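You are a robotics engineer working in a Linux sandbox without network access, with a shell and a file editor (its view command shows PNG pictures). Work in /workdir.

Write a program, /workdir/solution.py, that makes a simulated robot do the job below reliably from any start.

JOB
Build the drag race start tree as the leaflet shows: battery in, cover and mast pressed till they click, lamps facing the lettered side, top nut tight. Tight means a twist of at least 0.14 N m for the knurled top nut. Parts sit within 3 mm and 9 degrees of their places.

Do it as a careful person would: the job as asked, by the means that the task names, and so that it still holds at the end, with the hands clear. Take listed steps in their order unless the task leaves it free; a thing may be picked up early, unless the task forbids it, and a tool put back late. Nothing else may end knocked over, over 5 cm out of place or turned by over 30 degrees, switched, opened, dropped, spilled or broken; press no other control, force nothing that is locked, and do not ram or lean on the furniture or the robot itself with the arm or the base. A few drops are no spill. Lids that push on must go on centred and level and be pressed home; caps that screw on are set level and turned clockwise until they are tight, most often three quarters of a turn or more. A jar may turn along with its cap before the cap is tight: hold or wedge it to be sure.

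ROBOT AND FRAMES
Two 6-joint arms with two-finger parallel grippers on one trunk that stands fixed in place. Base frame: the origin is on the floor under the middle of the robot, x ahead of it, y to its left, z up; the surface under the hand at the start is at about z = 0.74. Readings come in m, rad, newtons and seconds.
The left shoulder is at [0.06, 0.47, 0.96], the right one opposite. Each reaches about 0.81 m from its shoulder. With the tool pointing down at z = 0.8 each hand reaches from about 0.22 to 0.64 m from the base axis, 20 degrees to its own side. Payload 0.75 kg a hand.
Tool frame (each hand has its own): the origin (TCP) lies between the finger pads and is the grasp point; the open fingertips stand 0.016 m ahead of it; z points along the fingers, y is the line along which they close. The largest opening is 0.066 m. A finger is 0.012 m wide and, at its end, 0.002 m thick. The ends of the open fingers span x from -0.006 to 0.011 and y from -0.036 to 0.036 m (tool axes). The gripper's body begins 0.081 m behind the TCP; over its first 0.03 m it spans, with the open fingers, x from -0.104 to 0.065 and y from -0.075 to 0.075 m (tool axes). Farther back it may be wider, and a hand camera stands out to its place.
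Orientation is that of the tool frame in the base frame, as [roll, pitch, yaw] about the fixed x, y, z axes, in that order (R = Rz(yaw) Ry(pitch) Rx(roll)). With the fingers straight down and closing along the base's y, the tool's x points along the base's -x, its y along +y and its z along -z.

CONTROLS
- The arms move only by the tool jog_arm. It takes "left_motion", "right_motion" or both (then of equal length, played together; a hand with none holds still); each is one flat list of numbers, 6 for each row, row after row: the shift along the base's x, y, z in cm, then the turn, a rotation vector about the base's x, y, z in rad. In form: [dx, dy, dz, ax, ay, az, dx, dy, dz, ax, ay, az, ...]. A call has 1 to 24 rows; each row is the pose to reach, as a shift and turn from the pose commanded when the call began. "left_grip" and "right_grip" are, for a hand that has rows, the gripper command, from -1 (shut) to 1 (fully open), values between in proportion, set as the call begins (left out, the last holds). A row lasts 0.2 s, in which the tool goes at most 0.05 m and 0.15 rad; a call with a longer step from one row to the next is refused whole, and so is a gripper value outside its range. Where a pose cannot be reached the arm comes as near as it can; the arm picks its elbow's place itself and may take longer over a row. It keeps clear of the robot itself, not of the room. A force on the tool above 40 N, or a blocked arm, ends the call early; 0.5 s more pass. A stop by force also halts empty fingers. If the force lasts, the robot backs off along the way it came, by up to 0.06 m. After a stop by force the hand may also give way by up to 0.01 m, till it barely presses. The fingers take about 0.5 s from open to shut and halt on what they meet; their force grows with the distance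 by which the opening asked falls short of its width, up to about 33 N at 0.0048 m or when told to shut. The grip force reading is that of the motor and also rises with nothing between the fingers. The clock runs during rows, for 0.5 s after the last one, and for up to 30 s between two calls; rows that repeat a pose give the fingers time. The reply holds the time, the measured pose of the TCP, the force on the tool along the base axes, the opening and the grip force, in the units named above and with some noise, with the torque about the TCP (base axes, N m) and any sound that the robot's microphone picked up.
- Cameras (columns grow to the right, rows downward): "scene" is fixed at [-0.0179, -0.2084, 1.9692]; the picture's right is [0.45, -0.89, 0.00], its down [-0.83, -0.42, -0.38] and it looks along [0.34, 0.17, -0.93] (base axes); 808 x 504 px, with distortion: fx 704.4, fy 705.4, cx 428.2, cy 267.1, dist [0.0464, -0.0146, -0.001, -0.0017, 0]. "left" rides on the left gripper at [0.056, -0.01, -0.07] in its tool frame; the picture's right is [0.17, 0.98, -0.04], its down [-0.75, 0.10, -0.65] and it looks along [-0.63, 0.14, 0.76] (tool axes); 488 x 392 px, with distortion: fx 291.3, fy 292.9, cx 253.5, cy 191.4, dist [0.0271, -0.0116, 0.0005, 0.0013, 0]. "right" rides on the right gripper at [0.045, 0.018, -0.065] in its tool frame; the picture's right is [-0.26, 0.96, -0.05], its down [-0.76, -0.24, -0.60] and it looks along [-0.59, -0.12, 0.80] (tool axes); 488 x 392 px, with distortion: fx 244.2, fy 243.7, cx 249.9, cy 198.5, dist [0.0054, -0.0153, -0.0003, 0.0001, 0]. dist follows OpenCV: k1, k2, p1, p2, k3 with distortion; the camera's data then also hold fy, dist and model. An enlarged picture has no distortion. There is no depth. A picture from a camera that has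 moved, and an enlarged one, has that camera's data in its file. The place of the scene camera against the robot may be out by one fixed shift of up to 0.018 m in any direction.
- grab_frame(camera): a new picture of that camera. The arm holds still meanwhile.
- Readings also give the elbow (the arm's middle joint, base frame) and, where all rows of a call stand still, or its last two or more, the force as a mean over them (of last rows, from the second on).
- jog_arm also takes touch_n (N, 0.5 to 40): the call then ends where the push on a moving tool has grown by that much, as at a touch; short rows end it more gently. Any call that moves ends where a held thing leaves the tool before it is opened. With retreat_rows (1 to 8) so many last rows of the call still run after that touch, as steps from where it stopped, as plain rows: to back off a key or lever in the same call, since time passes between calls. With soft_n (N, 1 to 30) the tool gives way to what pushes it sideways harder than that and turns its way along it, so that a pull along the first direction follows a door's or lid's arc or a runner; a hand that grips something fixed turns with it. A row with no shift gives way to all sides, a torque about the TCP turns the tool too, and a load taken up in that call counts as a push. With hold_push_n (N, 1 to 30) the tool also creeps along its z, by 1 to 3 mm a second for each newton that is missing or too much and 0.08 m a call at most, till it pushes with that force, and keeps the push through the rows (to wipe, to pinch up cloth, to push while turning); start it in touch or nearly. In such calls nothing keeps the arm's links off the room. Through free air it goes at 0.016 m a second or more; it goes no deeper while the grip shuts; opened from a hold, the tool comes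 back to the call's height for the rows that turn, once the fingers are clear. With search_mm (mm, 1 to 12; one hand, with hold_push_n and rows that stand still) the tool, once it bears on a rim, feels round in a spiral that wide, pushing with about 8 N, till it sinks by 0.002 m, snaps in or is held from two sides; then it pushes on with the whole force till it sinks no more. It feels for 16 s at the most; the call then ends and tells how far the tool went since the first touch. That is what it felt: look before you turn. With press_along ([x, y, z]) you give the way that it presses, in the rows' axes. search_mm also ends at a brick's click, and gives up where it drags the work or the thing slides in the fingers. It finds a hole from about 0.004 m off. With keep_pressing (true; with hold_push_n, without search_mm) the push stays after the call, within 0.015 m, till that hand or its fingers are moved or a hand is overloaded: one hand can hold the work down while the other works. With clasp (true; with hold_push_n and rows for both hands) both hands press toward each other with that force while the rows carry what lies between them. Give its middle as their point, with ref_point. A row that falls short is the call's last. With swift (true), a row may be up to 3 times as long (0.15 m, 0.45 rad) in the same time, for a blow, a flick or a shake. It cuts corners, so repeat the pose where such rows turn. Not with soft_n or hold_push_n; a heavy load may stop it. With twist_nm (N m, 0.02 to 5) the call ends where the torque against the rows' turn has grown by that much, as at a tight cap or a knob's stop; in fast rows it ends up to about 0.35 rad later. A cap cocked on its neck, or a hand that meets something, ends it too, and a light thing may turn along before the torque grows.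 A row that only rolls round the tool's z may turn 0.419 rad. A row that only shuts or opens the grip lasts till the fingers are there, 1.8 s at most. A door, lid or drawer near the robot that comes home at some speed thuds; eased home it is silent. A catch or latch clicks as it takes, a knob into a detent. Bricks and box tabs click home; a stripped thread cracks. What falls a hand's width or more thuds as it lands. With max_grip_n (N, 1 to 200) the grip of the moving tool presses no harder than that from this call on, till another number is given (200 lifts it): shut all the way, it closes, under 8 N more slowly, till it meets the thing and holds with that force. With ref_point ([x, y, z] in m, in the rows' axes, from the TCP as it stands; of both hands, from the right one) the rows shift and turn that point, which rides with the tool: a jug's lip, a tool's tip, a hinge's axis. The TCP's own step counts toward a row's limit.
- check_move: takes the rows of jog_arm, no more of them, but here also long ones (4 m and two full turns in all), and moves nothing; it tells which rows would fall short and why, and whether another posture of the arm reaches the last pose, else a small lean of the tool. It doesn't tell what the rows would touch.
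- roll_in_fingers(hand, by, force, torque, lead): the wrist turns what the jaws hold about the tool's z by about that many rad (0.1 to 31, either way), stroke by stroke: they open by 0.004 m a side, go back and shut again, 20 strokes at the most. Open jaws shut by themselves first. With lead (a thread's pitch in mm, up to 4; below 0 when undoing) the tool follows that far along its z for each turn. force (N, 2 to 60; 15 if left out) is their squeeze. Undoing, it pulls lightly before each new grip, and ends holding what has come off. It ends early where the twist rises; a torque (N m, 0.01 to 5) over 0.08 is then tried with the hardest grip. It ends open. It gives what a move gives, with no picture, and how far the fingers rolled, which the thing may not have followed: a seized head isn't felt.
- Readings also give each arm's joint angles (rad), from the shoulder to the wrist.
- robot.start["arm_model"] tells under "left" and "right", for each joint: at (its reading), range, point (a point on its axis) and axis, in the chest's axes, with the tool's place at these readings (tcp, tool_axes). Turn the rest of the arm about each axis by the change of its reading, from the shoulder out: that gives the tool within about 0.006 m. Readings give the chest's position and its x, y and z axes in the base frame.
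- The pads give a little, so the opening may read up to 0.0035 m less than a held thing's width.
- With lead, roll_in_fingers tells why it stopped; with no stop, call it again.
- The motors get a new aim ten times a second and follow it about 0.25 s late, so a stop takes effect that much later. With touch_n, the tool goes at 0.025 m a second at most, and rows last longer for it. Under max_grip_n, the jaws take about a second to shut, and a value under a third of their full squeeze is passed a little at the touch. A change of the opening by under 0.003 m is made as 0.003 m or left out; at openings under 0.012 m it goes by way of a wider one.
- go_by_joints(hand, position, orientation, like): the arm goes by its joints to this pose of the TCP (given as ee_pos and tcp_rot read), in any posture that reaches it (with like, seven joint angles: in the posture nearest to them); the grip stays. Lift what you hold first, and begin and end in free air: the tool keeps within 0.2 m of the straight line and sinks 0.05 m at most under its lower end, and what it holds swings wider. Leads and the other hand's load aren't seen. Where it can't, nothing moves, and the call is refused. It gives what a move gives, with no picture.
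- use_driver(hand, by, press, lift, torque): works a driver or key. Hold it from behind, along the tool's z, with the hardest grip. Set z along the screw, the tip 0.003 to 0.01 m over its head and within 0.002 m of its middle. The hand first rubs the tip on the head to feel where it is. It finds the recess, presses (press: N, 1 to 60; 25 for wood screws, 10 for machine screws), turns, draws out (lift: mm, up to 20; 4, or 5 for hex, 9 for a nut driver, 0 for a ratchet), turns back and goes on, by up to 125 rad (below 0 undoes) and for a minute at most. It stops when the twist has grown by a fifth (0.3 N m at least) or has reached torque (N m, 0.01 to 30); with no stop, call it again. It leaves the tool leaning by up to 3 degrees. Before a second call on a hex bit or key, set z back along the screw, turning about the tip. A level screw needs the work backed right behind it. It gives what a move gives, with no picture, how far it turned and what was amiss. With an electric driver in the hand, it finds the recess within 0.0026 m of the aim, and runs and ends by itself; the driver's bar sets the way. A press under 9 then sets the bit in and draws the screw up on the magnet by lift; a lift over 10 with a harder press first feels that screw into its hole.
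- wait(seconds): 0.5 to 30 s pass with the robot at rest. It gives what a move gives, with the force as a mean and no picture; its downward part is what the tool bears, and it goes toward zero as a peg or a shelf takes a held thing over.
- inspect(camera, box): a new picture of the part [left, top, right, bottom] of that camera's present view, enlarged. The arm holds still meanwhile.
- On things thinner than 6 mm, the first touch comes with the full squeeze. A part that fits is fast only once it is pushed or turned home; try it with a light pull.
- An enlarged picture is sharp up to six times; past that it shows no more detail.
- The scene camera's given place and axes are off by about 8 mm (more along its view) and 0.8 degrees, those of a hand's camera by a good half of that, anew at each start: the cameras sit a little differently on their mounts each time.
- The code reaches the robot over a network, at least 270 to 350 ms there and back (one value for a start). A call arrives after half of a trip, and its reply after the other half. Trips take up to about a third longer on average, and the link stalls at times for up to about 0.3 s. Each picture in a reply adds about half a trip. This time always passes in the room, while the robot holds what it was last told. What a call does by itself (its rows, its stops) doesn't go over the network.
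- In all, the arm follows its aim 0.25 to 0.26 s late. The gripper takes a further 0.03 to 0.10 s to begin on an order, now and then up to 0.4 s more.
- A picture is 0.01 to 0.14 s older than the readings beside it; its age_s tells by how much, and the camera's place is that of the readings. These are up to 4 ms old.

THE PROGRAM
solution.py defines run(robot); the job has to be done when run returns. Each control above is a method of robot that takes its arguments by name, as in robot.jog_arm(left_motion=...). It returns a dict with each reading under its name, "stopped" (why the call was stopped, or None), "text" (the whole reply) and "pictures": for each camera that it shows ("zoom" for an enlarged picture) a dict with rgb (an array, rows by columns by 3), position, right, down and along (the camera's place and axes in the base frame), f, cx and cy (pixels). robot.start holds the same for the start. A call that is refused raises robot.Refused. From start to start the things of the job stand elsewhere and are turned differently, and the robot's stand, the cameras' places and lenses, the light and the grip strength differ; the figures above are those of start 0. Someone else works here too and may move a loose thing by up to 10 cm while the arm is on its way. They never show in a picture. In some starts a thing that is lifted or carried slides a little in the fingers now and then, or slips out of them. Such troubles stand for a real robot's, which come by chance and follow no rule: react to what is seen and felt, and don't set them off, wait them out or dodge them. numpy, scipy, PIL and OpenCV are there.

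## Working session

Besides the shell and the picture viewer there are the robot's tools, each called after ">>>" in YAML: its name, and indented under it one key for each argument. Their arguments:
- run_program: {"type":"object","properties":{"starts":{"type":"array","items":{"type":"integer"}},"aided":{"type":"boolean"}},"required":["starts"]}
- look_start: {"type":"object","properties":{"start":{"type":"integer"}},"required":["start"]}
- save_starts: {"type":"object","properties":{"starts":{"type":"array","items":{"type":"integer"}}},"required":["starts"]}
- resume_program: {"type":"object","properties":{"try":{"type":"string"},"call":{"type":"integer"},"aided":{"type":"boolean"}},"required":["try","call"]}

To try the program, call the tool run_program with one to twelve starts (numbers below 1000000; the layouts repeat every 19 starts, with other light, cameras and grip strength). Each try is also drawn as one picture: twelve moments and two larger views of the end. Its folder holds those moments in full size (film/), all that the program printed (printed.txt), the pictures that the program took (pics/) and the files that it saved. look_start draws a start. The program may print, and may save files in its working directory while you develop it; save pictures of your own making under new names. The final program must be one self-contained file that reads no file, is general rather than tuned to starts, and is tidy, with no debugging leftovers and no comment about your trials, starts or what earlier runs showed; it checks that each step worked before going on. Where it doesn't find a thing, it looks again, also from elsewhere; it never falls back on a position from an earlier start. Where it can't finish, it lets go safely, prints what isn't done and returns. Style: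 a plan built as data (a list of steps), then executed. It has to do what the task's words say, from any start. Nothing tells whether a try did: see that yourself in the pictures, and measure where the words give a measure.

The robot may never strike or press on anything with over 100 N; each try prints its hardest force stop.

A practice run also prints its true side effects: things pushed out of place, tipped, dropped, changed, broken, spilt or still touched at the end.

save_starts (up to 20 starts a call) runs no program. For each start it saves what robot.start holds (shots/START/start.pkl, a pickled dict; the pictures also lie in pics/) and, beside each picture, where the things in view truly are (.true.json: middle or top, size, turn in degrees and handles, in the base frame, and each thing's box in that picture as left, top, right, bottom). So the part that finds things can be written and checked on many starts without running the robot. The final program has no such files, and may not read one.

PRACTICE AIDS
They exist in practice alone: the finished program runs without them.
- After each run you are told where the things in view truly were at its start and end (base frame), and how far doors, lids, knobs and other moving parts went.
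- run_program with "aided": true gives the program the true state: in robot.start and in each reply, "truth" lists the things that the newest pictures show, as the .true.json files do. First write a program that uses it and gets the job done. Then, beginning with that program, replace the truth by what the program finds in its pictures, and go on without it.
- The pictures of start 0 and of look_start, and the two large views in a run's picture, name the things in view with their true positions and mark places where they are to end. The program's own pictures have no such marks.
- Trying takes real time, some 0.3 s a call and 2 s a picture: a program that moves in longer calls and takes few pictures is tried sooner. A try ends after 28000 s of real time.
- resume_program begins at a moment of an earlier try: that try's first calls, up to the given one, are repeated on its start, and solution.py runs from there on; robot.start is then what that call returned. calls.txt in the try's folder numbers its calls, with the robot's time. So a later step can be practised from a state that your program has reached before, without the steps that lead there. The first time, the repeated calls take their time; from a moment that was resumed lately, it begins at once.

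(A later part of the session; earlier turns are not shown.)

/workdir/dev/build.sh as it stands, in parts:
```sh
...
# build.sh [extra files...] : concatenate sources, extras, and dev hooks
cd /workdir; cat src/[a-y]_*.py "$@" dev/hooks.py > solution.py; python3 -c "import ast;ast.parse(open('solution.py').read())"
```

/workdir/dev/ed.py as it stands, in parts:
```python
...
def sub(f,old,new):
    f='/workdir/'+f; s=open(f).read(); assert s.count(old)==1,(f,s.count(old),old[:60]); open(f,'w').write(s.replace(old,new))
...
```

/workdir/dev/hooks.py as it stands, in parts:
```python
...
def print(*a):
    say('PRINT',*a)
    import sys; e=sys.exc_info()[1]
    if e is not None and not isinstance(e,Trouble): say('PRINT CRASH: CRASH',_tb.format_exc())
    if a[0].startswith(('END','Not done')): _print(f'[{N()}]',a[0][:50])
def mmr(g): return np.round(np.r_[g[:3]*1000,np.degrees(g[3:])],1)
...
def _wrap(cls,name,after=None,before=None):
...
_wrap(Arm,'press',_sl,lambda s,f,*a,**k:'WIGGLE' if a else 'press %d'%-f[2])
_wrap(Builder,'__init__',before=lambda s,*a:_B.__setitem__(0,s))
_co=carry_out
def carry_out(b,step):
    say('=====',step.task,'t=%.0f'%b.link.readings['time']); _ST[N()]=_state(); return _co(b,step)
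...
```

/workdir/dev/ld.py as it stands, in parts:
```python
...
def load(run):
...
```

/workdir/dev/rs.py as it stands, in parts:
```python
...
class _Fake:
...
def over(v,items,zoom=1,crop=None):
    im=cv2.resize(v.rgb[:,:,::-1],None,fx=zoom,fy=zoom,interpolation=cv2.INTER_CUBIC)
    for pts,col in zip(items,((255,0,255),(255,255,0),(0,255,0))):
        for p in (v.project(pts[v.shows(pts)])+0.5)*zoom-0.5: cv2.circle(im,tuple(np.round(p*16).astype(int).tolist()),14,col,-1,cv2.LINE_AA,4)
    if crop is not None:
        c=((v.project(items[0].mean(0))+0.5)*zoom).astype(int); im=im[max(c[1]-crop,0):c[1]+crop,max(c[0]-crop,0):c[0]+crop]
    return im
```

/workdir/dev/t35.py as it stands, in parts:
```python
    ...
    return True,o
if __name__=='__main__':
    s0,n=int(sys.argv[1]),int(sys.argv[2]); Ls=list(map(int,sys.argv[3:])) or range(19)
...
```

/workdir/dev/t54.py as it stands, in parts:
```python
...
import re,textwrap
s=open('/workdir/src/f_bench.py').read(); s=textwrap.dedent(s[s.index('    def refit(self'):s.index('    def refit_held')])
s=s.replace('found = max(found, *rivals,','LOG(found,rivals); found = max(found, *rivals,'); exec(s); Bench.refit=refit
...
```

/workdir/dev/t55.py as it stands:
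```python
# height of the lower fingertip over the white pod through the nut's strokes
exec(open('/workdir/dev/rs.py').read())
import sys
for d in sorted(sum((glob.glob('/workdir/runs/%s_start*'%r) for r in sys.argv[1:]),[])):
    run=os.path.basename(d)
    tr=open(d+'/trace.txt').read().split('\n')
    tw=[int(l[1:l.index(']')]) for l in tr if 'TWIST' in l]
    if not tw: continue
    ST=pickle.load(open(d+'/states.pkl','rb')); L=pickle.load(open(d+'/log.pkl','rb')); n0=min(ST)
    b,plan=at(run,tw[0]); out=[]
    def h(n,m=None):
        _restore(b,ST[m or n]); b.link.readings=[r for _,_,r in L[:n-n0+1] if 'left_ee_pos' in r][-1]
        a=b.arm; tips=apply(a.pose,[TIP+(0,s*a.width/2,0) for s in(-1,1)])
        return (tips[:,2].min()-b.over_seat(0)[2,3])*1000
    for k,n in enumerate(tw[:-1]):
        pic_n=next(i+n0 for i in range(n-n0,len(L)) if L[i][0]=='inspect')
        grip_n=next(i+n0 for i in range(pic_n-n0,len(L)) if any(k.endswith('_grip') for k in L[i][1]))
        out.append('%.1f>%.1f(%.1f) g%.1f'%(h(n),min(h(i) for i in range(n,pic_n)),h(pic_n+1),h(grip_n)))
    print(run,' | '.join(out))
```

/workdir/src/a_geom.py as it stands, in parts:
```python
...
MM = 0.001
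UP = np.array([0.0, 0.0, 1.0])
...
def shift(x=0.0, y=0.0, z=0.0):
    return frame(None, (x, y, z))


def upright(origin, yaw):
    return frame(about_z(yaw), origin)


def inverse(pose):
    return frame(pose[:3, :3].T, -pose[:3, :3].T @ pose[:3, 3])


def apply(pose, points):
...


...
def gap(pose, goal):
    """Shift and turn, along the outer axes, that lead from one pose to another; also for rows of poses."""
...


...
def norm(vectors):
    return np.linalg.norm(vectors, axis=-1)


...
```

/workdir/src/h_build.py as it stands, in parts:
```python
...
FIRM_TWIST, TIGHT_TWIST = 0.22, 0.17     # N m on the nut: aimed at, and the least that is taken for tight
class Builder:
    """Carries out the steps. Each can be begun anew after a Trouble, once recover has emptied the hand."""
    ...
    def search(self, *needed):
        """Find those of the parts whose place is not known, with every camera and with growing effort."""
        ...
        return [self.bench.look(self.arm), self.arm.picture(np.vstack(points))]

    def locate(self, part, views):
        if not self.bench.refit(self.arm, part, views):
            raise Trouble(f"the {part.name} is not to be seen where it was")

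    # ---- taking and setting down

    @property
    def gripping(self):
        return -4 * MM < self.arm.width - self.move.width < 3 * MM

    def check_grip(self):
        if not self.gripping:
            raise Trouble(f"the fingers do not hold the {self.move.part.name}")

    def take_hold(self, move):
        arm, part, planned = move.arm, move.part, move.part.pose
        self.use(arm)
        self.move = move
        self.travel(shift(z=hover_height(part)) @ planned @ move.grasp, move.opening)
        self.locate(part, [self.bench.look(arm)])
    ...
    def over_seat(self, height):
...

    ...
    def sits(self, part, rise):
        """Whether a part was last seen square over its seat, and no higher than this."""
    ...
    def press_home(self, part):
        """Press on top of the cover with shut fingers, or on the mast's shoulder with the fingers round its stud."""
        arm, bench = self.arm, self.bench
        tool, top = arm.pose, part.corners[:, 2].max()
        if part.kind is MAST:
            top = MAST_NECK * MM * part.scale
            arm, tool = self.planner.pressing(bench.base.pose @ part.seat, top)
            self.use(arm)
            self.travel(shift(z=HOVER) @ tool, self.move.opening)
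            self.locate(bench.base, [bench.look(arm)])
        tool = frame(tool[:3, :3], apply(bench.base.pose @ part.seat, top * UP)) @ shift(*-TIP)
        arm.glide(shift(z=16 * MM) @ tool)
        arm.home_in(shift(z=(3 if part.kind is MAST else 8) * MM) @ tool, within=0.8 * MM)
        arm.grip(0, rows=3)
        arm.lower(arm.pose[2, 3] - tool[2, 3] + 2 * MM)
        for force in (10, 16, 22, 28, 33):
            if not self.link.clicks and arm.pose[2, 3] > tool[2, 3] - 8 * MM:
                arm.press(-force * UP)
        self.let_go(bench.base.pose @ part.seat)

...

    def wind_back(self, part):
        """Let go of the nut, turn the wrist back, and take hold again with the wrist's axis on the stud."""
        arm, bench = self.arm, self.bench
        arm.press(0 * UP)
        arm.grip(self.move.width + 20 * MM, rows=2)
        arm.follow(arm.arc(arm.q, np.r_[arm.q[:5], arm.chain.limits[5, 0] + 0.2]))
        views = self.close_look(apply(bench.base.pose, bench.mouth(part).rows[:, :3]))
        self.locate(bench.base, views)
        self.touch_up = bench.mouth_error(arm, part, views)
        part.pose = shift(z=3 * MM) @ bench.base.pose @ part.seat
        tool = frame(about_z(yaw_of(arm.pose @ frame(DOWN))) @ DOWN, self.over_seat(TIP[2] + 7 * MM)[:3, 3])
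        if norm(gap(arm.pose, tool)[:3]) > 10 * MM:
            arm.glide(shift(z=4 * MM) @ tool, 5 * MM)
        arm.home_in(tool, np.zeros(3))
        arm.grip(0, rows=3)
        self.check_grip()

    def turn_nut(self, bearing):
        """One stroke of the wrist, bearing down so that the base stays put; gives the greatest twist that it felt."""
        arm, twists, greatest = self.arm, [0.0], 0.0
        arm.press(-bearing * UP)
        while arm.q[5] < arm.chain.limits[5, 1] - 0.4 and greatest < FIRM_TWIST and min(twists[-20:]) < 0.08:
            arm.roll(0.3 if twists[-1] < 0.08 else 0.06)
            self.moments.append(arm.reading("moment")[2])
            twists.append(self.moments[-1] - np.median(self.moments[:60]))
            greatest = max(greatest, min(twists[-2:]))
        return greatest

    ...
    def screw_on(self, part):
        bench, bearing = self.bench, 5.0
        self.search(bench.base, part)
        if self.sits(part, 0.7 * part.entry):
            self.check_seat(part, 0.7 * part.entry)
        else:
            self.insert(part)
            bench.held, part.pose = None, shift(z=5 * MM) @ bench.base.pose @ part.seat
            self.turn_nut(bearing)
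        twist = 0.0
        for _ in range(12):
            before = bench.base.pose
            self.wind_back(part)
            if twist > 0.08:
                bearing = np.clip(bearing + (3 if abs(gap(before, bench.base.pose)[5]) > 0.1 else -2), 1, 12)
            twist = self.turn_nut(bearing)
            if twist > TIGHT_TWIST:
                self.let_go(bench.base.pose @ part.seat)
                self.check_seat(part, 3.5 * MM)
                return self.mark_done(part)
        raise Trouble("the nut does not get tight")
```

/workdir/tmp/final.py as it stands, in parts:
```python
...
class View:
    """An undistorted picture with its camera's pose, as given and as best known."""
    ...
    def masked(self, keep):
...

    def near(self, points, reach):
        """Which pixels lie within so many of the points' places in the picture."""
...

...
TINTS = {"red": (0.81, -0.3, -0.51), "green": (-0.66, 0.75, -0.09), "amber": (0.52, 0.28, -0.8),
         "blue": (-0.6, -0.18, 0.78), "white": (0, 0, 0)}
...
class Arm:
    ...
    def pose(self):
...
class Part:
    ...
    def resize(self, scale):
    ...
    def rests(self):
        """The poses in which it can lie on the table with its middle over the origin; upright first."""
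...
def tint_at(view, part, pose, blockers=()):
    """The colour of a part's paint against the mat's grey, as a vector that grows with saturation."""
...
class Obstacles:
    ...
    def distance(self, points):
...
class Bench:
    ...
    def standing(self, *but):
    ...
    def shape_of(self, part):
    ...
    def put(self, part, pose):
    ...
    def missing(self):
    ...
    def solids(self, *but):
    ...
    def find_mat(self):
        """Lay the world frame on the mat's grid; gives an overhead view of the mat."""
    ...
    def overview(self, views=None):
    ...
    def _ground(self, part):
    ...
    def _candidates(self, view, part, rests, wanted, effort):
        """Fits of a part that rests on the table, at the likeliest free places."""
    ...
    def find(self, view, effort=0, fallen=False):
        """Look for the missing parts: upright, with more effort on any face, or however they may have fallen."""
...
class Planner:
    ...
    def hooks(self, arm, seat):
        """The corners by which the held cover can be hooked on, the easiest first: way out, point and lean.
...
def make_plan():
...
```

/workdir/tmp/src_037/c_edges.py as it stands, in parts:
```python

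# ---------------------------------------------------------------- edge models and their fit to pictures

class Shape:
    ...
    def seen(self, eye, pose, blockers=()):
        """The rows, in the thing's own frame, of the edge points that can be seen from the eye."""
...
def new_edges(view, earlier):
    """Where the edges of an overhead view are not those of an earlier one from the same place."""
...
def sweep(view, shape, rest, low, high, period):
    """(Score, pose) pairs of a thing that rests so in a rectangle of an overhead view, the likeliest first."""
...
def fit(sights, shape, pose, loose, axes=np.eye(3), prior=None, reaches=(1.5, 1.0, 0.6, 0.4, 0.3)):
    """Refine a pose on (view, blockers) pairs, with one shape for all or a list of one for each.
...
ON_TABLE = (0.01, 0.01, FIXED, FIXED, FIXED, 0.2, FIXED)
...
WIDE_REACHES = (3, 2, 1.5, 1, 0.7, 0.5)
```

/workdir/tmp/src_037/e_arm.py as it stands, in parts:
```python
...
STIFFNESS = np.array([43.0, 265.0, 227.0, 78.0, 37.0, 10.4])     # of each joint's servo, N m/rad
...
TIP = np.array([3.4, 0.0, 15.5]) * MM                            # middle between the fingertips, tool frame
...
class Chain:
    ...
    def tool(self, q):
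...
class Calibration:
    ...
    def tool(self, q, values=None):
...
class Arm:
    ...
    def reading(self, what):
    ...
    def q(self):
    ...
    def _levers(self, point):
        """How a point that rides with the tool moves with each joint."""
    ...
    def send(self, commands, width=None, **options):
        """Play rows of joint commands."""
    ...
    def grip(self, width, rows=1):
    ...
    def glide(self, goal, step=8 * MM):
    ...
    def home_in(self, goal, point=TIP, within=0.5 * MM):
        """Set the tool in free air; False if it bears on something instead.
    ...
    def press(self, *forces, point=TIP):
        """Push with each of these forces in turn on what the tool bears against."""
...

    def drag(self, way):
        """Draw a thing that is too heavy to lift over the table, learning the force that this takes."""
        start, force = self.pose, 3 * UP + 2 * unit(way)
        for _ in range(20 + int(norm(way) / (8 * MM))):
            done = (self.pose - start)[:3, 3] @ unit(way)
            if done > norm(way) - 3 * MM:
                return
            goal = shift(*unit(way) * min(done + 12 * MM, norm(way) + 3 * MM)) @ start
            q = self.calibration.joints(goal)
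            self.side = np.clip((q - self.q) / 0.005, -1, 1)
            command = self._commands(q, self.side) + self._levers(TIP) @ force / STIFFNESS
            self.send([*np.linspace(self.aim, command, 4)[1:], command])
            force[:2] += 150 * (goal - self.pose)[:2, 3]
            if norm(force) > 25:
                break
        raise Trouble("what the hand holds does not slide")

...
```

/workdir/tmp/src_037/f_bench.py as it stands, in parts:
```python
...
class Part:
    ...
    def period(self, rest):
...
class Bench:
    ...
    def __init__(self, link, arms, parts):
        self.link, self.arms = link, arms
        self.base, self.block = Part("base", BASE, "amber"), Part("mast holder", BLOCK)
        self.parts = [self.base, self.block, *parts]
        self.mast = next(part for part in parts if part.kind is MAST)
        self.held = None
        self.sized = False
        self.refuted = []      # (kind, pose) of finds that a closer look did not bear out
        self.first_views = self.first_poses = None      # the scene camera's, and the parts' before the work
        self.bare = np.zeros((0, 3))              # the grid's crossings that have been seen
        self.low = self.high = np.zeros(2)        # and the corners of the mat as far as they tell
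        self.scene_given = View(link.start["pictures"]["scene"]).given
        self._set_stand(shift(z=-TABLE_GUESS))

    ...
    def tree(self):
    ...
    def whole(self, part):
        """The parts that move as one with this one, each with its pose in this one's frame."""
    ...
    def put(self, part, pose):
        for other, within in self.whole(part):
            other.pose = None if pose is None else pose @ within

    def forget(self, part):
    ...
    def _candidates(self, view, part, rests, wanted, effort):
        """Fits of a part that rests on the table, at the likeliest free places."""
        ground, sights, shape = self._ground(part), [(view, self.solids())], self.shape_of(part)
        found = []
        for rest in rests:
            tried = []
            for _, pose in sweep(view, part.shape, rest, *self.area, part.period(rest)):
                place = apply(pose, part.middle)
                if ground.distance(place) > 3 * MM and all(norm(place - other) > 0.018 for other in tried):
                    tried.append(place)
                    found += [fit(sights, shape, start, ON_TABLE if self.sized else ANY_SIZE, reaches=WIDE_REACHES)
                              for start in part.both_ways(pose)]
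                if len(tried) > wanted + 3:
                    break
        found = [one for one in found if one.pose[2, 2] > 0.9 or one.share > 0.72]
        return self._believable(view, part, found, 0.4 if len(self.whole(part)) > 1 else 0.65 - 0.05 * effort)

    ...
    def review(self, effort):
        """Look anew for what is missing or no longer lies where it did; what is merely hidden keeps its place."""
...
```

```bash
cd /workdir && sed -n '/^def sweep/,/^def busiest/p;/^def new_edges/,/^$/p;/^def merit/,/^$/p' src/c_edges.py; cat > dev/t56.py <<'EOF'
# find the built tree again in run 038/284
exec(open('/workdir/dev/rs.py').read())
d='/workdir/runs/038_start284/pics/'
st=pickle.load(open('/workdir/runs/037_start260/start.pkl','rb')); st['pictures']={c:pic(d+f'000_{c}.png') for c in('left','right','scene')}
plan=make_plan(); b=Builder(_Fake(st),[s.part for s in plan if s.part]); B=b.bench
def views(a,z):
    vs=[View(pic(d+'%03d_zoom.png'%i)) for i in range(a,z+1)]
    for v in vs: v.pose=B.scene
    return vs
B._scene_views=lambda p:views(8,17)
B.find(B.find_mat()); print('missing',[p.name for p in B.missing()],B.base.scale,B.low,B.high)
B.first_poses=[(p,p.pose) for p in B.standing()]
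p0=B.base.pose
for p in B.parts[2:-1]: p.seated=True
B.put(B.base,None); nut=B.parts[-1]
c0=apply(p0,B.base.middle); R=B.stand[:3,:3]
true=upright(c0+R@(0.341-0.469,0.024+0.006,0),np.radians(107))@shift(*-c0)@p0
old=upright(c0+R@(0.374-0.469,-0.014+0.006,0),np.radians(35))@shift(*-c0)@p0
nut.pose=shift(z=0.003)@old@nut.seat
B._scene_views=lambda p:views(639,648)
if __name__=='__main__':
    v=B.overview(); kit=np.vstack([apply(pose,part.skin) for part,pose in B.first_poses])
    vm=v.masked(new_edges(v,B.overview(B.first_views))|v.near(kit,12))
    sh=B.shape_of(B.base)
    for w in (v,vm):
        f=fit([(w,B.solids())],sh,true,ON_TABLE,reaches=WIDE_REACHES); print('at truth',f.share,f.count,mmr(gap(true,f.pose)),'tint',tint_at(w,B.base,f.pose)@TINTS['amber'],'ground',B._ground(B.base).distance(apply(f.pose,B.base.skin)).min())
        for s_ in (B.base.shape,sh):
            print([(round(float(s),2),mmr(gap(f.pose@shift(*B.base.middle),p@shift(*B.base.middle)))[[0,1,5]].tolist()) for s,p in sweep(w,s_,B.base.rests()[0],*B.area,2*np.pi)[:6]])
        print([(c.share,c.count) for c in B._candidates(w,B.base,B.base.rests()[:1],1,1)])
    cv2.imwrite('/workdir/tmp/o.png',np.hstack([over(v,[apply(f.pose,sh.seen(v.eye,f.pose)[:,:3])[:k]],2,320) for k in (None,)]))
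EOF
OMP_NUM_THREADS=1 python3 dev/t56.py
```

```text
def new_edges(view, earlier):
    """Where the edges of an overhead view are not those of an earlier one from the same place."""
    now, then = (np.dstack(np.gradient(cv2.GaussianBlur(without_grid(one, 2.0), (0, 0), 1.2), axis=(0, 1)))
                 for one in (view, earlier))
    return cv2.blur(((now - then) ** 2 - 0.3 * now ** 2).sum(2), (3, 3)) > 0

def sweep(view, shape, rest, low, high, period):
    """(Score, pose) pairs of a thing that rests so in a rectangle of an overhead view, the likeliest first."""
    maps, factor = edge_maps(view, 2.0, 1.6)
    middle = apply(rest, shape.rows[:, :3]).mean(0)
    size = norm((apply(rest, shape.rows[:, :3]) - middle)[:, :2]).max()
    step = MM / (view.pixels_per_mm(middle) * factor)
    half = int(np.clip(0.07 * view.eye[2], 0.025, 0.05) / step)
    windows = sliding_window_view(np.pad(maps, ((0, 0), (2 * half,) * 2, (2 * half,) * 2)), (2 * half + 1,) * 2, (1, 2))
    found = []
    ticks = [np.arange(0, b - a + step, 2 * half * step) for a, b in zip(low, high)]
    for x, y in product(*(tick + (a + b - tick[-1]) / 2 for tick, a, b in zip(ticks, low, high))):
        for yaw in np.arange(0, period, 3.5 * MM / size):
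            pose = upright((x, y, 0), yaw) @ rest
            rows = shape.seen(view.eye, pose)
            pixels, normals, signed = outline(view, thinned(rows, 80), pose)
            pixels = np.clip(((pixels + 0.5) * factor).astype(int) + half, 0, np.array(windows.shape[2:0:-1]) - 1)
            scores = windows[map_index(normals, signed), pixels[:, 1], pixels[:, 0]].sum(0, np.int32)
            for _ in range(2):
                i, j = np.unravel_index(scores.argmax(), scores.shape)
                found.append((scores[i, j], shift((half - i) * step, (half - j) * step) @ pose))
                scores[max(i - 12, 0):i + 12, max(j - 12, 0):j + 12] = 0
    return sorted(found, key=lambda entry: -entry[0])


def edge_offsets(view, image, pixels, normals, signed, reach):
    """How far along its normal each point's edge lies in the picture, and how distinct it is."""
    ticks = np.arange(-np.ceil(reach) - 2, np.ceil(reach) + 2.1, 0.5)
    sideways = normals[:, ::-1] * (1, -1)
    lines = pixels[:, None] + ticks[:, None] * normals[:, None]
    profile = sum(sample(image, lines + k * sideways[:, None], cv2.INTER_CUBIC) for k in (-2, -1, 0, 1, 2)) / 5
    rise = profile[:, 4:] - profile[:, :-4]
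    size = np.sqrt((rise * rise).mean(2))
    size[signed[:, None] & (profile[:, 4:].max(2) < profile[:, :-4].max(2))] = 0
    inner, ticks = size[:, 1:-1], ticks[3:-3]
    peak = (inner >= size[:, :-2]) & (inner > size[:, 2:])
    merit = peak * np.sqrt(np.clip(inner - 0.006, 0, 0.12)) / (1 + (1.6 * ticks / reach) ** 2)
    each, best = np.arange(len(size)), merit.argmax(1)
    before, top, after = (size[each, best + k] for k in range(3))
    fine = 0.25 * (after - before) / np.maximum(2 * top - before - after, 1e-9)
    telling = (merit[each, best] > 0) * sample(view.telling, pixels + ticks[best, None] * normals)
    return ticks[best] + np.clip(fine, -0.3, 0.3), telling * np.clip((top - 0.008) / 0.03, 0, 1)


@dataclass
class Fit:
    pose: np.ndarray
    scale: float
    share: float      # of the edge points in view that the picture bears out
    count: float      # of the edge points in view


def merit(found):
def merit(found):
    return found.count * (found.share - 0.35)
    return found.count * (found.share - 0.35)



def fit(sights, shape, pose, loose, axes=np.eye(3), prior=None, reaches=(1.5, 1.0, 0.6, 0.4, 0.3)):
    """Refine a pose on (view, blockers) pairs, with one shape for all or a list of one for each.

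    Loose is the prior's spread along the axes, about them, and in scale.
    """
    prior = pose if prior is None else prior
    shapes = shape if isinstance(shape, list) else [shape] * len(sights)
    middle = shapes[0].rows[:, :3].mean(0)
    basis = np.kron(np.eye(2), axes)
    scale, share, count = 1.0, 0.0, 0.0
    for reach in reaches:
        firmness = np.diag(1 / np.square(loose))
        pull = firmness @ np.r_[gap(pose @ shift(*middle), prior @ shift(*middle)) @ basis, 1 - scale]
        hits = count = 0.0
        for (view, blockers), shape in zip(sights, shapes):
            rows = shape.placed(scale=scale).seen(view.eye, pose, blockers)
            rows = rows[view.shows(apply(pose, rows[:, :3]), 5)]
            if len(rows) < 4:
                continue
            points = apply(pose, rows[:, :3])
            density = view.pixels_per_mm(points.mean(0))
            pixels, normals, signed = outline(view, rows, pose)
            span = max(reach * density, 1.5)
            miss, distinct = edge_offsets(view, without_grid(view, density), pixels, normals, signed, span)
            arms = points - apply(pose, middle)
            moves = [a + 0 * arms for a in axes.T] + [np.cross(a, arms) for a in axes.T] + [points - pose[:3, 3]]
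            slope = np.stack([((view.project(points + 1e-5 * m) - pixels) * normals).sum(1) for m in moves], 1) / 1e-5
            weight = rows[:, 9] * distinct / (1 + (miss / (0.5 * span)) ** 2) ** 2
            firmness += slope.T * weight @ slope
            pull += slope.T @ (weight * miss)
            hits += (rows[:, 9] * distinct * (np.abs(miss) < max(0.3 * density, 1.0))).sum()
            count += rows[:, 9].sum()
        step = np.linalg.solve(firmness, pull)
        pose = nudged(pose @ shift(*middle), basis @ step[:6]) @ shift(*-middle)
        scale, share = scale * (1 + step[6]), hits / max(count, 1.0)
    return Fit(pose, scale, share, count)


def best_fit(sights, shape, starts, loose, axes=np.eye(3), prior=None):
    """The best fit from several starts and from small hops round it, since parallel edges can mislead a single one."""
    middle = shift(*shape.rows[:, :3].mean(0))
    sizes = np.repeat([1.6 * MM, 0.06], 3)
    hops = np.diag(sizes)[loose[:6] > 0.6 * sizes] @ np.kron(np.eye(2), axes).T
    best = fit(sights, shape, starts[0], loose, axes, prior)
    for stage in range(4):
        if stage:
            starts = [nudged(best.pose @ middle, hop) @ inverse(middle) for hop in np.vstack([hops, -hops])]
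        rival = max((fit(sights, shape, start, loose, axes, prior) for start in starts), key=merit)
        if rival.share > best.share + 0.03:
            best = rival
        elif stage:
            break
    return best


FIXED = 1e-6
ON_TABLE = (0.01, 0.01, FIXED, FIXED, FIXED, 0.2, FIXED)
ANY_SIZE = ON_TABLE[:6] + (0.05,)
LEANING = (5 * MM, 5 * MM, 2 * MM, 0.15, 0.15, 0.15, FIXED)
WIDE_REACHES = (3, 2, 1.5, 1, 0.7, 0.5)

missing [] 0.9651663596537978 [ 0.28 -0.19] [0.57 0.35]
at truth 0.4672328507455949 1103.2999999999997 [ 0.9 -0.8 -0.  -0.  -0.  -0.5] tint 0.7447067874624871 ground 0.0019303315101382168
[(9892.0, [280.3, -94.1, 157.2]), (9693.0, [279.1, -94.1, 159.6]), (9522.0, [4.6, 44.4, 80.6]), (9368.0, [280.3, -94.1, 154.8]), (9316.0, [-70.1, 15.5, -84.5]), (9290.0, [2.1, 55.2, 97.4])]
[(12296.0, [2.0, 0.3, -0.6]), (12252.0, [0.9, 0.3, 1.8]), (12078.0, [-1.5, -0.9, -3.0]), (11415.0, [-2.6, 0.3, -5.4]), (11186.0, [-0.3, -0.9, 4.2]), (10527.0, [0.9, -0.9, -7.8])]
[]
at truth 0.4668813944595194 1103.2999999999997 [ 0.9 -0.8 -0.  -0.  -0.  -0.4] tint 0.7462472329538938 ground 0.0019303314973430075
[(8994.0, [2.1, 55.2, 97.4]), (8953.0, [-0.3, 4.6, 4.0]), (8856.0, [0.9, 56.4, 99.7]), (8806.0, [4.6, 44.4, 80.6]), (8739.0, [-6.3, 2.2, -0.8]), (8690.0, [-2.7, 3.4, 1.6])]
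[(12296.0, [2.0, 0.3, -0.6]), (12252.0, [0.9, 0.3, 1.8]), (12078.0, [-1.5, -0.9, -3.0]), (11415.0, [-2.6, 0.3, -5.4]), (11186.0, [-0.3, -0.9, 4.2]), (10527.0, [0.9, -0.9, -7.8])]
[]
```

View /workdir/tmp/o.png

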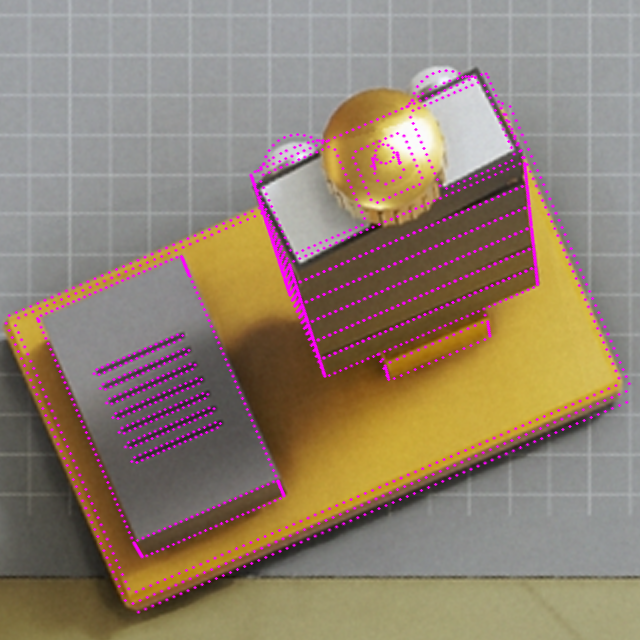

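```bash
cd /workdir && python3 - <<'EOF'
import cv2,numpy as np
d='runs/038_start284/pics/'
rows=[]
for ids in ((126,142,159),(177,200,236)):
    r=[]
    for i in ids:
        im=cv2.resize(cv2.imread(d+f'{i}_zoom.png'),(600,482)); cv2.putText(im,str(i),(5,20),0,0.7,(0,0,255),2); r.append(im)
    rows.append(np.hstack(r))
cv2.imwrite('tmp/m284.png',np.vstack(rows))
EOF
awk '$1>105 && $1<200' runs/038_start284/calls.txt | sed 's/jog_arm/j/;s/ s / /' | tr '\n' ';'; echo; dev/tq 037_start265 125 215 | cut -c1-150
```

```text
106 315.1 j;107 317.6 j;108 319.6 j;109 320.8 j;110 322.4 j;111 325.2 j;112 330.4 j;113 335.0 j;114 335.3 inspect;115 336.0 inspect;116 342.0 j;117 344.5 j;118 346.9 j;119 349.2 j;120 350.4 j;121 352.4 j;122 356.7 j;123 358.3 j;124 359.5 j;125 361.1 j;126 362.9 j;127 365.0 j;128 367.8 j;129 368.2 inspect;130 368.9 inspect;131 372.7 j;132 375.1 j;133 376.9 j;134 378.5 j;135 380.4 j;136 382.1 j;137 383.7 j;138 385.3 j;139 386.9 j;140 389.8 j;141 391.6 j;142 394.4 j;143 395.8 j;144 397.1 j;145 399.9 j;146 400.3 inspect;147 401.0 inspect;148 407.3 j;149 409.7 j;150 412.1 j;151 414.6 j;152 417.0 j;153 419.4 j;154 421.2 j;155 423.3 j;156 424.9 j;157 426.5 j;158 428.1 j;159 429.8 j;160 431.4 j;161 434.2 j;162 436.3 j;163 439.1 j;164 440.6 j;165 441.8 j;166 444.6 j;167 444.9 inspect;168 445.7 inspect;169 451.0 j;170 453.5 j;171 455.3 j;172 457.1 j;173 458.9 j;174 460.6 j;175 462.2 j;176 463.8 j;177 465.2 j;178 466.6 j;179 468.0 j;180 470.9 j;181 475.8 j;182 480.6 j;183 485.3 j;184 490.9 j;185 496.6 j;186 496.9 inspect;187 500.8 j;188 503.3 j;189 505.7 j;190 508.1 j;191 510.5 j;192 513.0 j;193 515.4 j;194 517.8 j;195 519.9 j;196 521.1 j;197 522.8 j;198 525.6 j;199 529.6 j;
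[127] learn [0.2 -0.8 0.5 0. 0.2 -0.1] unc 1.2
[128] held cover 0.91/618 0.91/618 [-0. 0.4 1.3 -0.2 -0.2 -0.4]
[128] refit base True 0.63/759 [-0.1 -0.2 -0. 0. -0. -0.]
[128] mouth 0.59/616 [-0.1 -0.2 -0.2]
[134] home_in 5 calls [-0.5 0.1 0.2 0.1 -0.1 -0.1]
[135] lower [-1.8 -0.6 5.1 4.1 -5.6 -0.2] F [0.7 -1.4 2.9] w 36.7
[136] WIGGLE [-0.4 -0.1 5.2 3.9 -5.5 -0.1] F [-7.4 1.9 2.1] w 36.7
[137] rub [0.8 1.5 2.6 -0. 0.1 0.3] F [-12.4 6.9 4.1] w 36.7
[138] press 2 [1.8 2.2 2.6 -0. 0.1 0.5] F [-1.7 -2.7 4.] w 36.7
[139] lower [1.7 2.4 1.4 0. 0.1 0.6] F [-0.6 -0.5 8.7] w 36.7
[140] press 6 [1.6 2. 2.1 -0.1 0.1 0.4] F [7.1 -9.3 10.] w 36.7
[144] learn [-0.7 -0.1 -0. 0. -0.1 0.] unc 0.7
[145] refit base True 0.81/207 [0.4 1.4 0. 0. -0. 0.8]
[145] SEAT cover 0.92/663 [-0.1 -0. 1. -0. -0.1 -0.3]
[145] PRESSHOME
[148] home_in 2 calls [0.3 0.4 -1.2 0.1 0.3 -0.2]
[151] press 10 [0.5 1.8 24.8] F [2.9 -3.9 11.6] w 0.0
[152] press 16 [0.4 2.2 24.9] F [-2.5 4.3 17.] w 0.0
[153] press 22 [0.4 2.2 24.9] F [3.4 -3.7 22.6] w 0.0
[154] press 28 [0.7 2.4 24.8] F [5. -8.3 25.5] w 0.0
[155] press 33 [0.7 2.4 24.8] F [2.7 -3.1 29.7] w 0.0
[158] PRINT press the cover on till it clicks: the cover did not click
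[161] SEARCH
[162] learn [0.7 0.4 -0.1 0. 0.1 0.] unc 0.6
[163] refit base True 0.68/231 [0.2 0.2 0. 0. -0. 0.1]
[163] SEAT cover 0.94/626 [-0.6 0.1 1.2 0. 0.2 0.3]
[163] PRESSHOME
[166] home_in 2 calls [-0.6 -0.5 0.9 -0.1 0.1 -0.]
[169] press 10 [0.1 0.3 24.8] F [4.8 -5. 12.9] w 0.0
[170] press 16 [-0.4 0.9 24.9] F [-2.9 4.4 16.3] w 0.0
[171] press 22 [-0.6 1.1 24.6] F [-2.6 3.8 21.5] w 0.0
[172] press 28 [-0.4 0.9 24.9] F [10.5 -11.8 25.6] w 0.0
[173] press 33 [-0.7 1.1 24.2] F [-4.6 5.5 28.5] w 0.0
[176] PRINT press the cover on till it clicks: the cover did not click
[179] SEARCH
[180] learn [0.3 -0.1 0.2 -0.1 -0.1 -0.] unc 0.5
[181] refit base True 0.62/220 [0. 0.1 0. -0. -0. 0.1]
[181] SEAT cover 0.94/617 [-0.5 -0.2 1.3 0. 0.4 0.2]
[181] PRESSHOME
[185] home_in 3 calls [0.5 0.2 -0.5 0. 0. -0.1]
[188] press 10 [0.5 2.3 24.9] F [-0.8 2. 13.4] w 0.0
[189] press 16 [0.4 2.3 25.7] F [1.3 0.8 17.6] w 0.0
[190] press 22 [-0.1 2.7 25.] F [-3.7 3.5 20.4] w 0.0
[191] press 28 [-1. 1.9 25.] F [8.5 -9.8 25.4] w 0.0
[192] press 33 [-1. 1.9 25.] F [9.6 -12. 29.3] w 0.0
[195] PRINT press the cover on till it clicks: the cover did not click
[198] SEARCH
[199] learn [0.1 0.2 -0.2 0. 0.1 0.1] unc 0.5
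[200] refit base True 0.65/246 [-0. -0. 0. 0. -0. -0.]
[200] SEAT cover 0.94/646 [-0.5 -0.1 1.2 0.1 -0. 0.5]
[200] PRESSHOME
[202] home_in 1 calls [-0.3 0. 0.6 -0.2 -0.1 -0.2]
[205] press 10 [0.4 2.7 24.5] F [-4.7 6.3 13.] w 0.0
[206] press 16 [0.4 2.6 24.4] F [3.2 -3.3 18.] w 0.0
[207] press 22 [0.3 2.8 23.9] F [9.1 -9.6 22.9] w 0.0
[208] press 28 [0.7 2.3 24.5] F [-3. 2.9 26.] w 0.0
[209] press 33 [0.7 2.3 24.5] F [5. -5.7 29.4] w 0.0
[210] !jog_arm: None | heard: snap
[212] ===== press the mast in till it clicks t=539
[212] SEARCH
[212] PICK mast right w12 tilt0 cost1.1
```

View /workdir/tmp/m284.png

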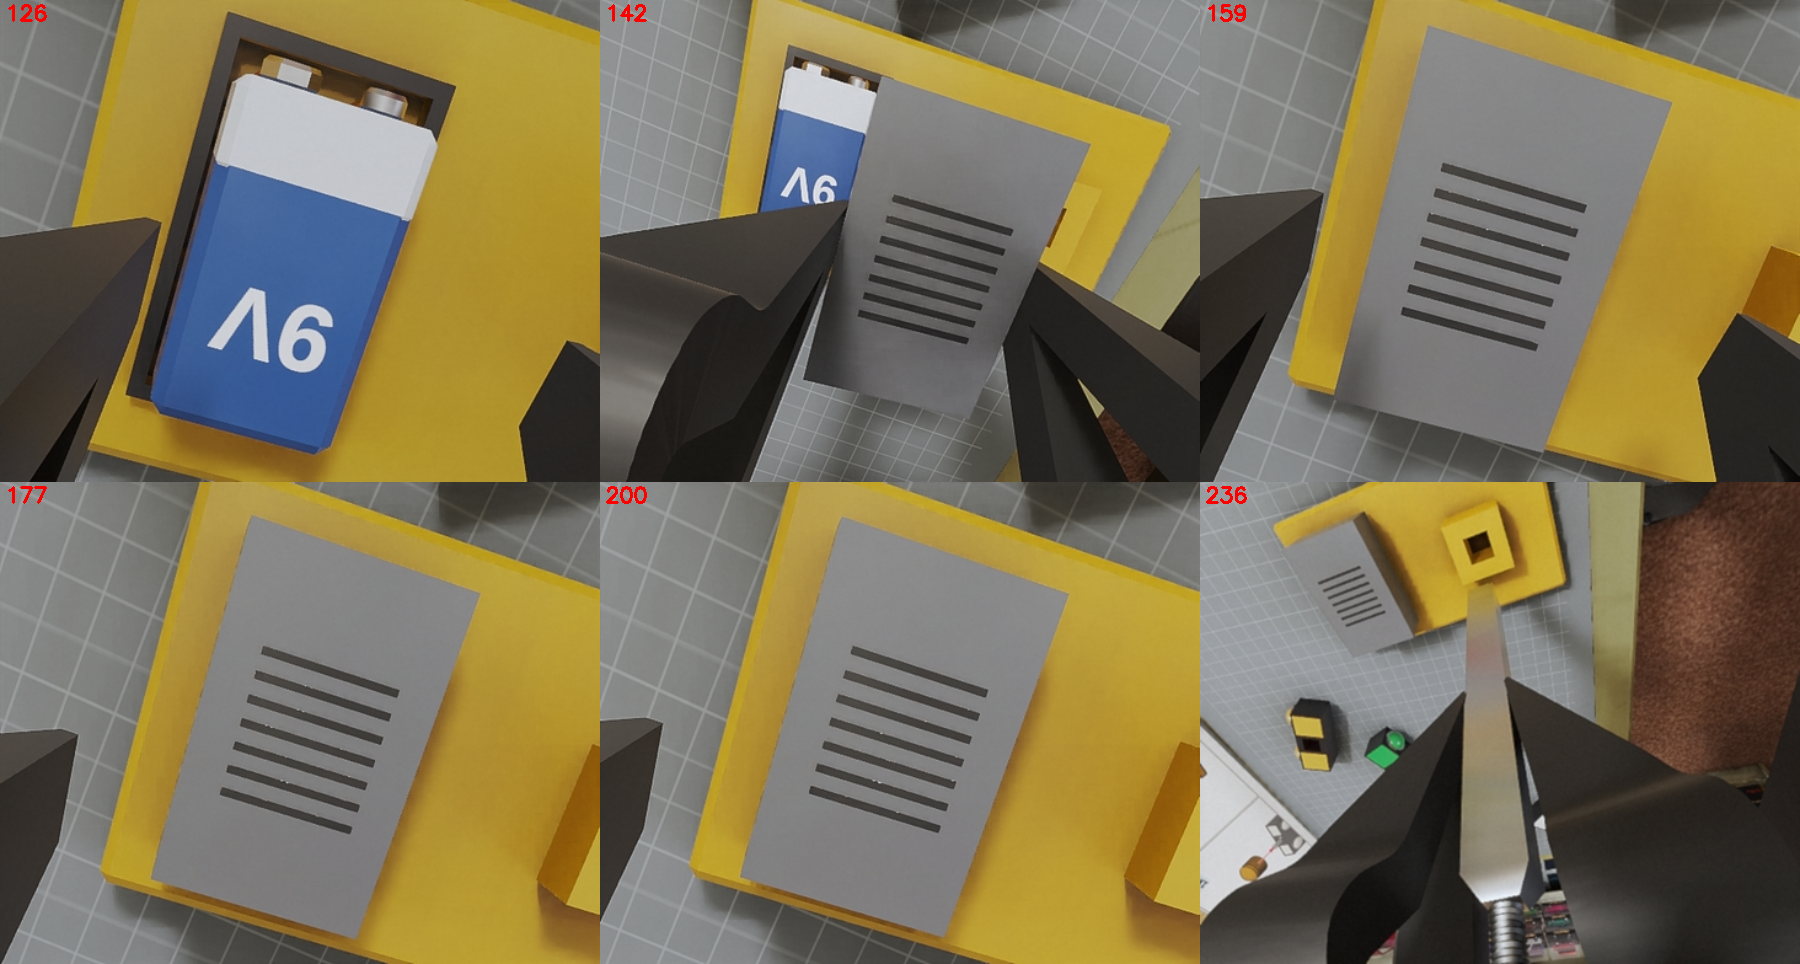

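```bash
cd /workdir
cat > dev/t57.py <<'EOF'
import glob,re,sys,numpy as np,collections
R=collections.defaultdict(list); lat=[]
for d in sorted(sum((glob.glob('/workdir/runs/%s_start*'%r) for r in sys.argv[1:]),[])):
    try: L=open(d+'/trace.txt').read().split('\n')
    except OSError: continue
    s=int(d.split('start')[-1]); task=''; last=None; o=[]
    for i,l in enumerate(L):
        if '=====' in l: task=l.split()[4] if len(l.split())>4 else ''
        m=re.search(r'press (\d+) .*F \[([^\]]*)\]',l)
        if m and int(m.group(1))>9: lat.append([int(m.group(1)),*map(float,m.group(2).split())])
        if 'heard: snap' in l:
            m=re.search(r'\] +(\S+(?: \d+)?) .*F \[([^\]]*)\]',L[i+1]); o.append('%s:%s'%(task[0],m.group(1).replace('press ','') if m else '?'))
    R[s%19].append('%d %s'%(s,','.join(o)))
for k in sorted(R): print(k,' | '.join(R[k]))
lat=np.array(lat)
for f in np.unique(lat[:,0]):
    a=lat[lat[:,0]==f]; print(f,len(a),'z',np.percentile(a[:,3],[5,50,95,100]).round(1),'side',np.percentile(np.hypot(a[:,1],a[:,2]),[50,95,100]).round(1))
EOF
python3 dev/t57.py 028 029 032 033 037
```

```text
0 209 c:16,m:16 | 247 c:22,m:22 | 266  | 266 c:10,m:16
1 210 c:16,m:16 | 248 c:6,m:10 | 267 c:16,m:16
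2 230 c:16,m:16 | 249 c:16,m:16 | 268 c:22,m:22
3 250 c:16,m:22 | 269 c:16,m:16
4 213 c:16,m:22 | 251 c:10,m:16 | 270 c:16,m:10
5 214 c:16,m:16 | 252 c:16,m:28 | 271 c:16,m:16
6 215 c:16,m:16 | 253 c:16,m:16 | 272 c:16,m:16
7 216 c:22,m:22 | 254 c:16,m:lower | 273 c:lower,m:16
8 236 c:16,m:22 | 255 c:16,m:10
9 218 c:16 | 218 c:22,m:10 | 237 c:22,m:16 | 256 c:16,m:16
10 219  | 219 c:22,m:10 | 238 c:16,m:22 | 257 c:22,m:16
11 258 c:6,m:16
12 221 c:16,m:6 | 240 c:16,m:22 | 259 c:10,m:22
13 241 c:22,m:22 | 260 c:28,m:16
14 223 c:16,m:16 | 242 c:16,m:10 | 261 c:16,m:16
15 243 c:22,m:22 | 262 c:16,m:22
16 206  | 206  | 206 c:16,m:16 | 244 c:6,m:10 | 263 c:16,m:16
17 226 c:22,m:16 | 245 c:16,m:10 | 264 c:16,m:16
18 208 c:16,m:10 | 246 c:16,m:16 | 265 c:?,m:22
10.0 101 z [11.1 13.4 15.6 16.5] side [ 3.9  8.4 10.7]
16.0 89 z [15.4 17.8 20.6 22. ] side [ 3.2  8.4 10.2]
22.0 30 z [19.6 22.6 26.  27.1] side [ 4.4 11.7 13.2]
28.0 7 z [23.5 25.5 29.2 30.6] side [ 9.7 15.  15.8]
33.0 5 z [27.5 29.3 29.6 29.7] side [ 7.6 23.  24.9]
```

```bash
cd /workdir && cp -r src tmp/src_038 && python3 - <<'EOF'
exec(open('dev/ed.py').read())
# 1: lift before winding back, and end a stroke when the fingers come near the top pod
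sub('src/h_build.py','''        """Let go of the nut, turn the wrist back, and take hold again with the wrist's axis on the stud."""''',
'''        """Let go of the nut, turn the wrist back well clear of the top pod, and take hold again in line with the stud."""''')
sub('src/h_build.py','''        arm.grip(self.move.width + 20 * MM, rows=2)
''','''        arm.grip(self.move.width + 20 * MM, rows=2)
        arm.glide(shift(z=18 * MM - self.tip_height) @ arm.pose, 4 * MM)
''')
sub('src/h_build.py','''        if norm(gap(arm.pose, tool)[:3]) > 10 * MM:
            arm.glide(shift(z=4 * MM) @ tool, 5 * MM)
        arm.home_in(tool, np.zeros(3))''','''        arm.glide(shift(z=6 * MM) @ tool, 5 * MM)
        arm.home_in(tool, np.zeros(3))''')
sub('src/h_build.py','''    def wind_back(self, part):''','''    @property
    def tip_height(self):
        """Of the fingertips over the top pod."""
        return apply(self.arm.pose, TIP)[2] - self.over_seat(0)[2, 3]

    def wind_back(self, part):''')
sub('src/h_build.py','''        while arm.q[5] < arm.chain.limits[5, 1] - 0.4 and greatest < FIRM_TWIST and min(twists[-20:]) < 0.08:
''','''        while (arm.q[5] < arm.chain.limits[5, 1] - 0.4 and self.tip_height > 2 * MM
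               and greatest < FIRM_TWIST and min(twists[-20:]) < 0.08):
''')
sub('src/h_build.py','''        for _ in range(12):
            before = bench.base.pose''','''        for _ in range(16):
            before = bench.base.pose''')
# 2: find the base with all that is on it
sub('src/f_bench.py','for _, pose in sweep(view, part.shape, rest, *self.area, part.period(rest)):','for _, pose in sweep(view, shape, rest, *self.area, part.period(rest)):')
sub('src/f_bench.py','0.4 if len(self.whole(part)) > 1 else 0.65 - 0.05 * effort)','(0.45 if len(self.whole(part)) > 1 else 0.65) - 0.05 * effort)')
sub('src/f_bench.py','''        for other, within in self.whole(part):
            other.pose = None if pose is None else pose @ within
''','''        if part is self.base and part.pose is not None:
            self.riders = [(other, inverse(part.pose) @ other.pose) for other in self.standing(*self.tree())
                           if norm(gap(part.pose @ other.seat, other.pose)[:2]) < 5 * MM]
        for other, within in self.whole(part) + (self.riders if part is self.base else []):
            other.pose = None if pose is None else pose @ within
''')
sub('src/f_bench.py','''        self.sized = False
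''','''        self.sized = False
        self.riders = []       # (part, pose in the base's frame) of what lies loose in its seat
''')
# 3: the last of the push by the force reading
sub('src/e_arm.py','''    def drag(self, way):''','''    def press_on(self, force):
        """Bring a push that is under way to this force as read, and ease what it has to the sides."""
        missing = force + self.calibration.stand[:3, :3] @ self.reading("ft_force")
        goal = self.aim + self._levers(TIP) @ (missing * (0.5, 0.5, 1)) / STIFFNESS
        self.send([*np.linspace(self.aim, goal, 4)[1:], goal, goal])

    def drag(self, way):''')
sub('src/h_build.py','''        for force in (10, 16, 22, 28, 33):
            if not self.link.clicks and arm.pose[2, 3] > tool[2, 3] - 8 * MM:
                arm.press(-force * UP)
''','''        for force in (10, 16, 22, 26, 29, 32, 34, 36):
            if not self.link.clicks and arm.pose[2, 3] > tool[2, 3] - 8 * MM:
                (arm.press if force < 25 else arm.press_on)(-force * UP)
''')
sub('dev/hooks.py','''_wrap(Builder,'__init__',''','''_wrap(Arm,'press_on',_sl,lambda s,f:'press %d'%-f[2])
_wrap(Builder,'__init__',''')
EOF
cat >> dev/t56.py <<'EOF'
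    B.put(B.base,old); B.forget(B.base); print('riders',[p.name for p,_ in B.riders],nut.pose); B.review(1)
    print('found',None if B.base.pose is None else mmr(gap(true,B.base.pose)),b.sits(nut,0.7*nut.entry))
EOF
OMP_NUM_THREADS=1 python3 dev/t56.py | cut -c1-200; grep -n "=====" runs/037_start265/trace.txt runs/037_start262/trace.txt | grep -i "nut\|cover"
cat > dev/e4.py <<'EOF'
RESUME=('037_start265',145)
def experiment(b,plan):
    b.bench.put(plan[3].part,b.bench.base.pose@plan[3].part.seat)
    carry_out(b,plan[3])
EOF
dev/build.sh dev/e4.py
```

```text
Still running in the background as job /tmp/bash_jobs.1000/d943e8b0215c (pid 15436).
```

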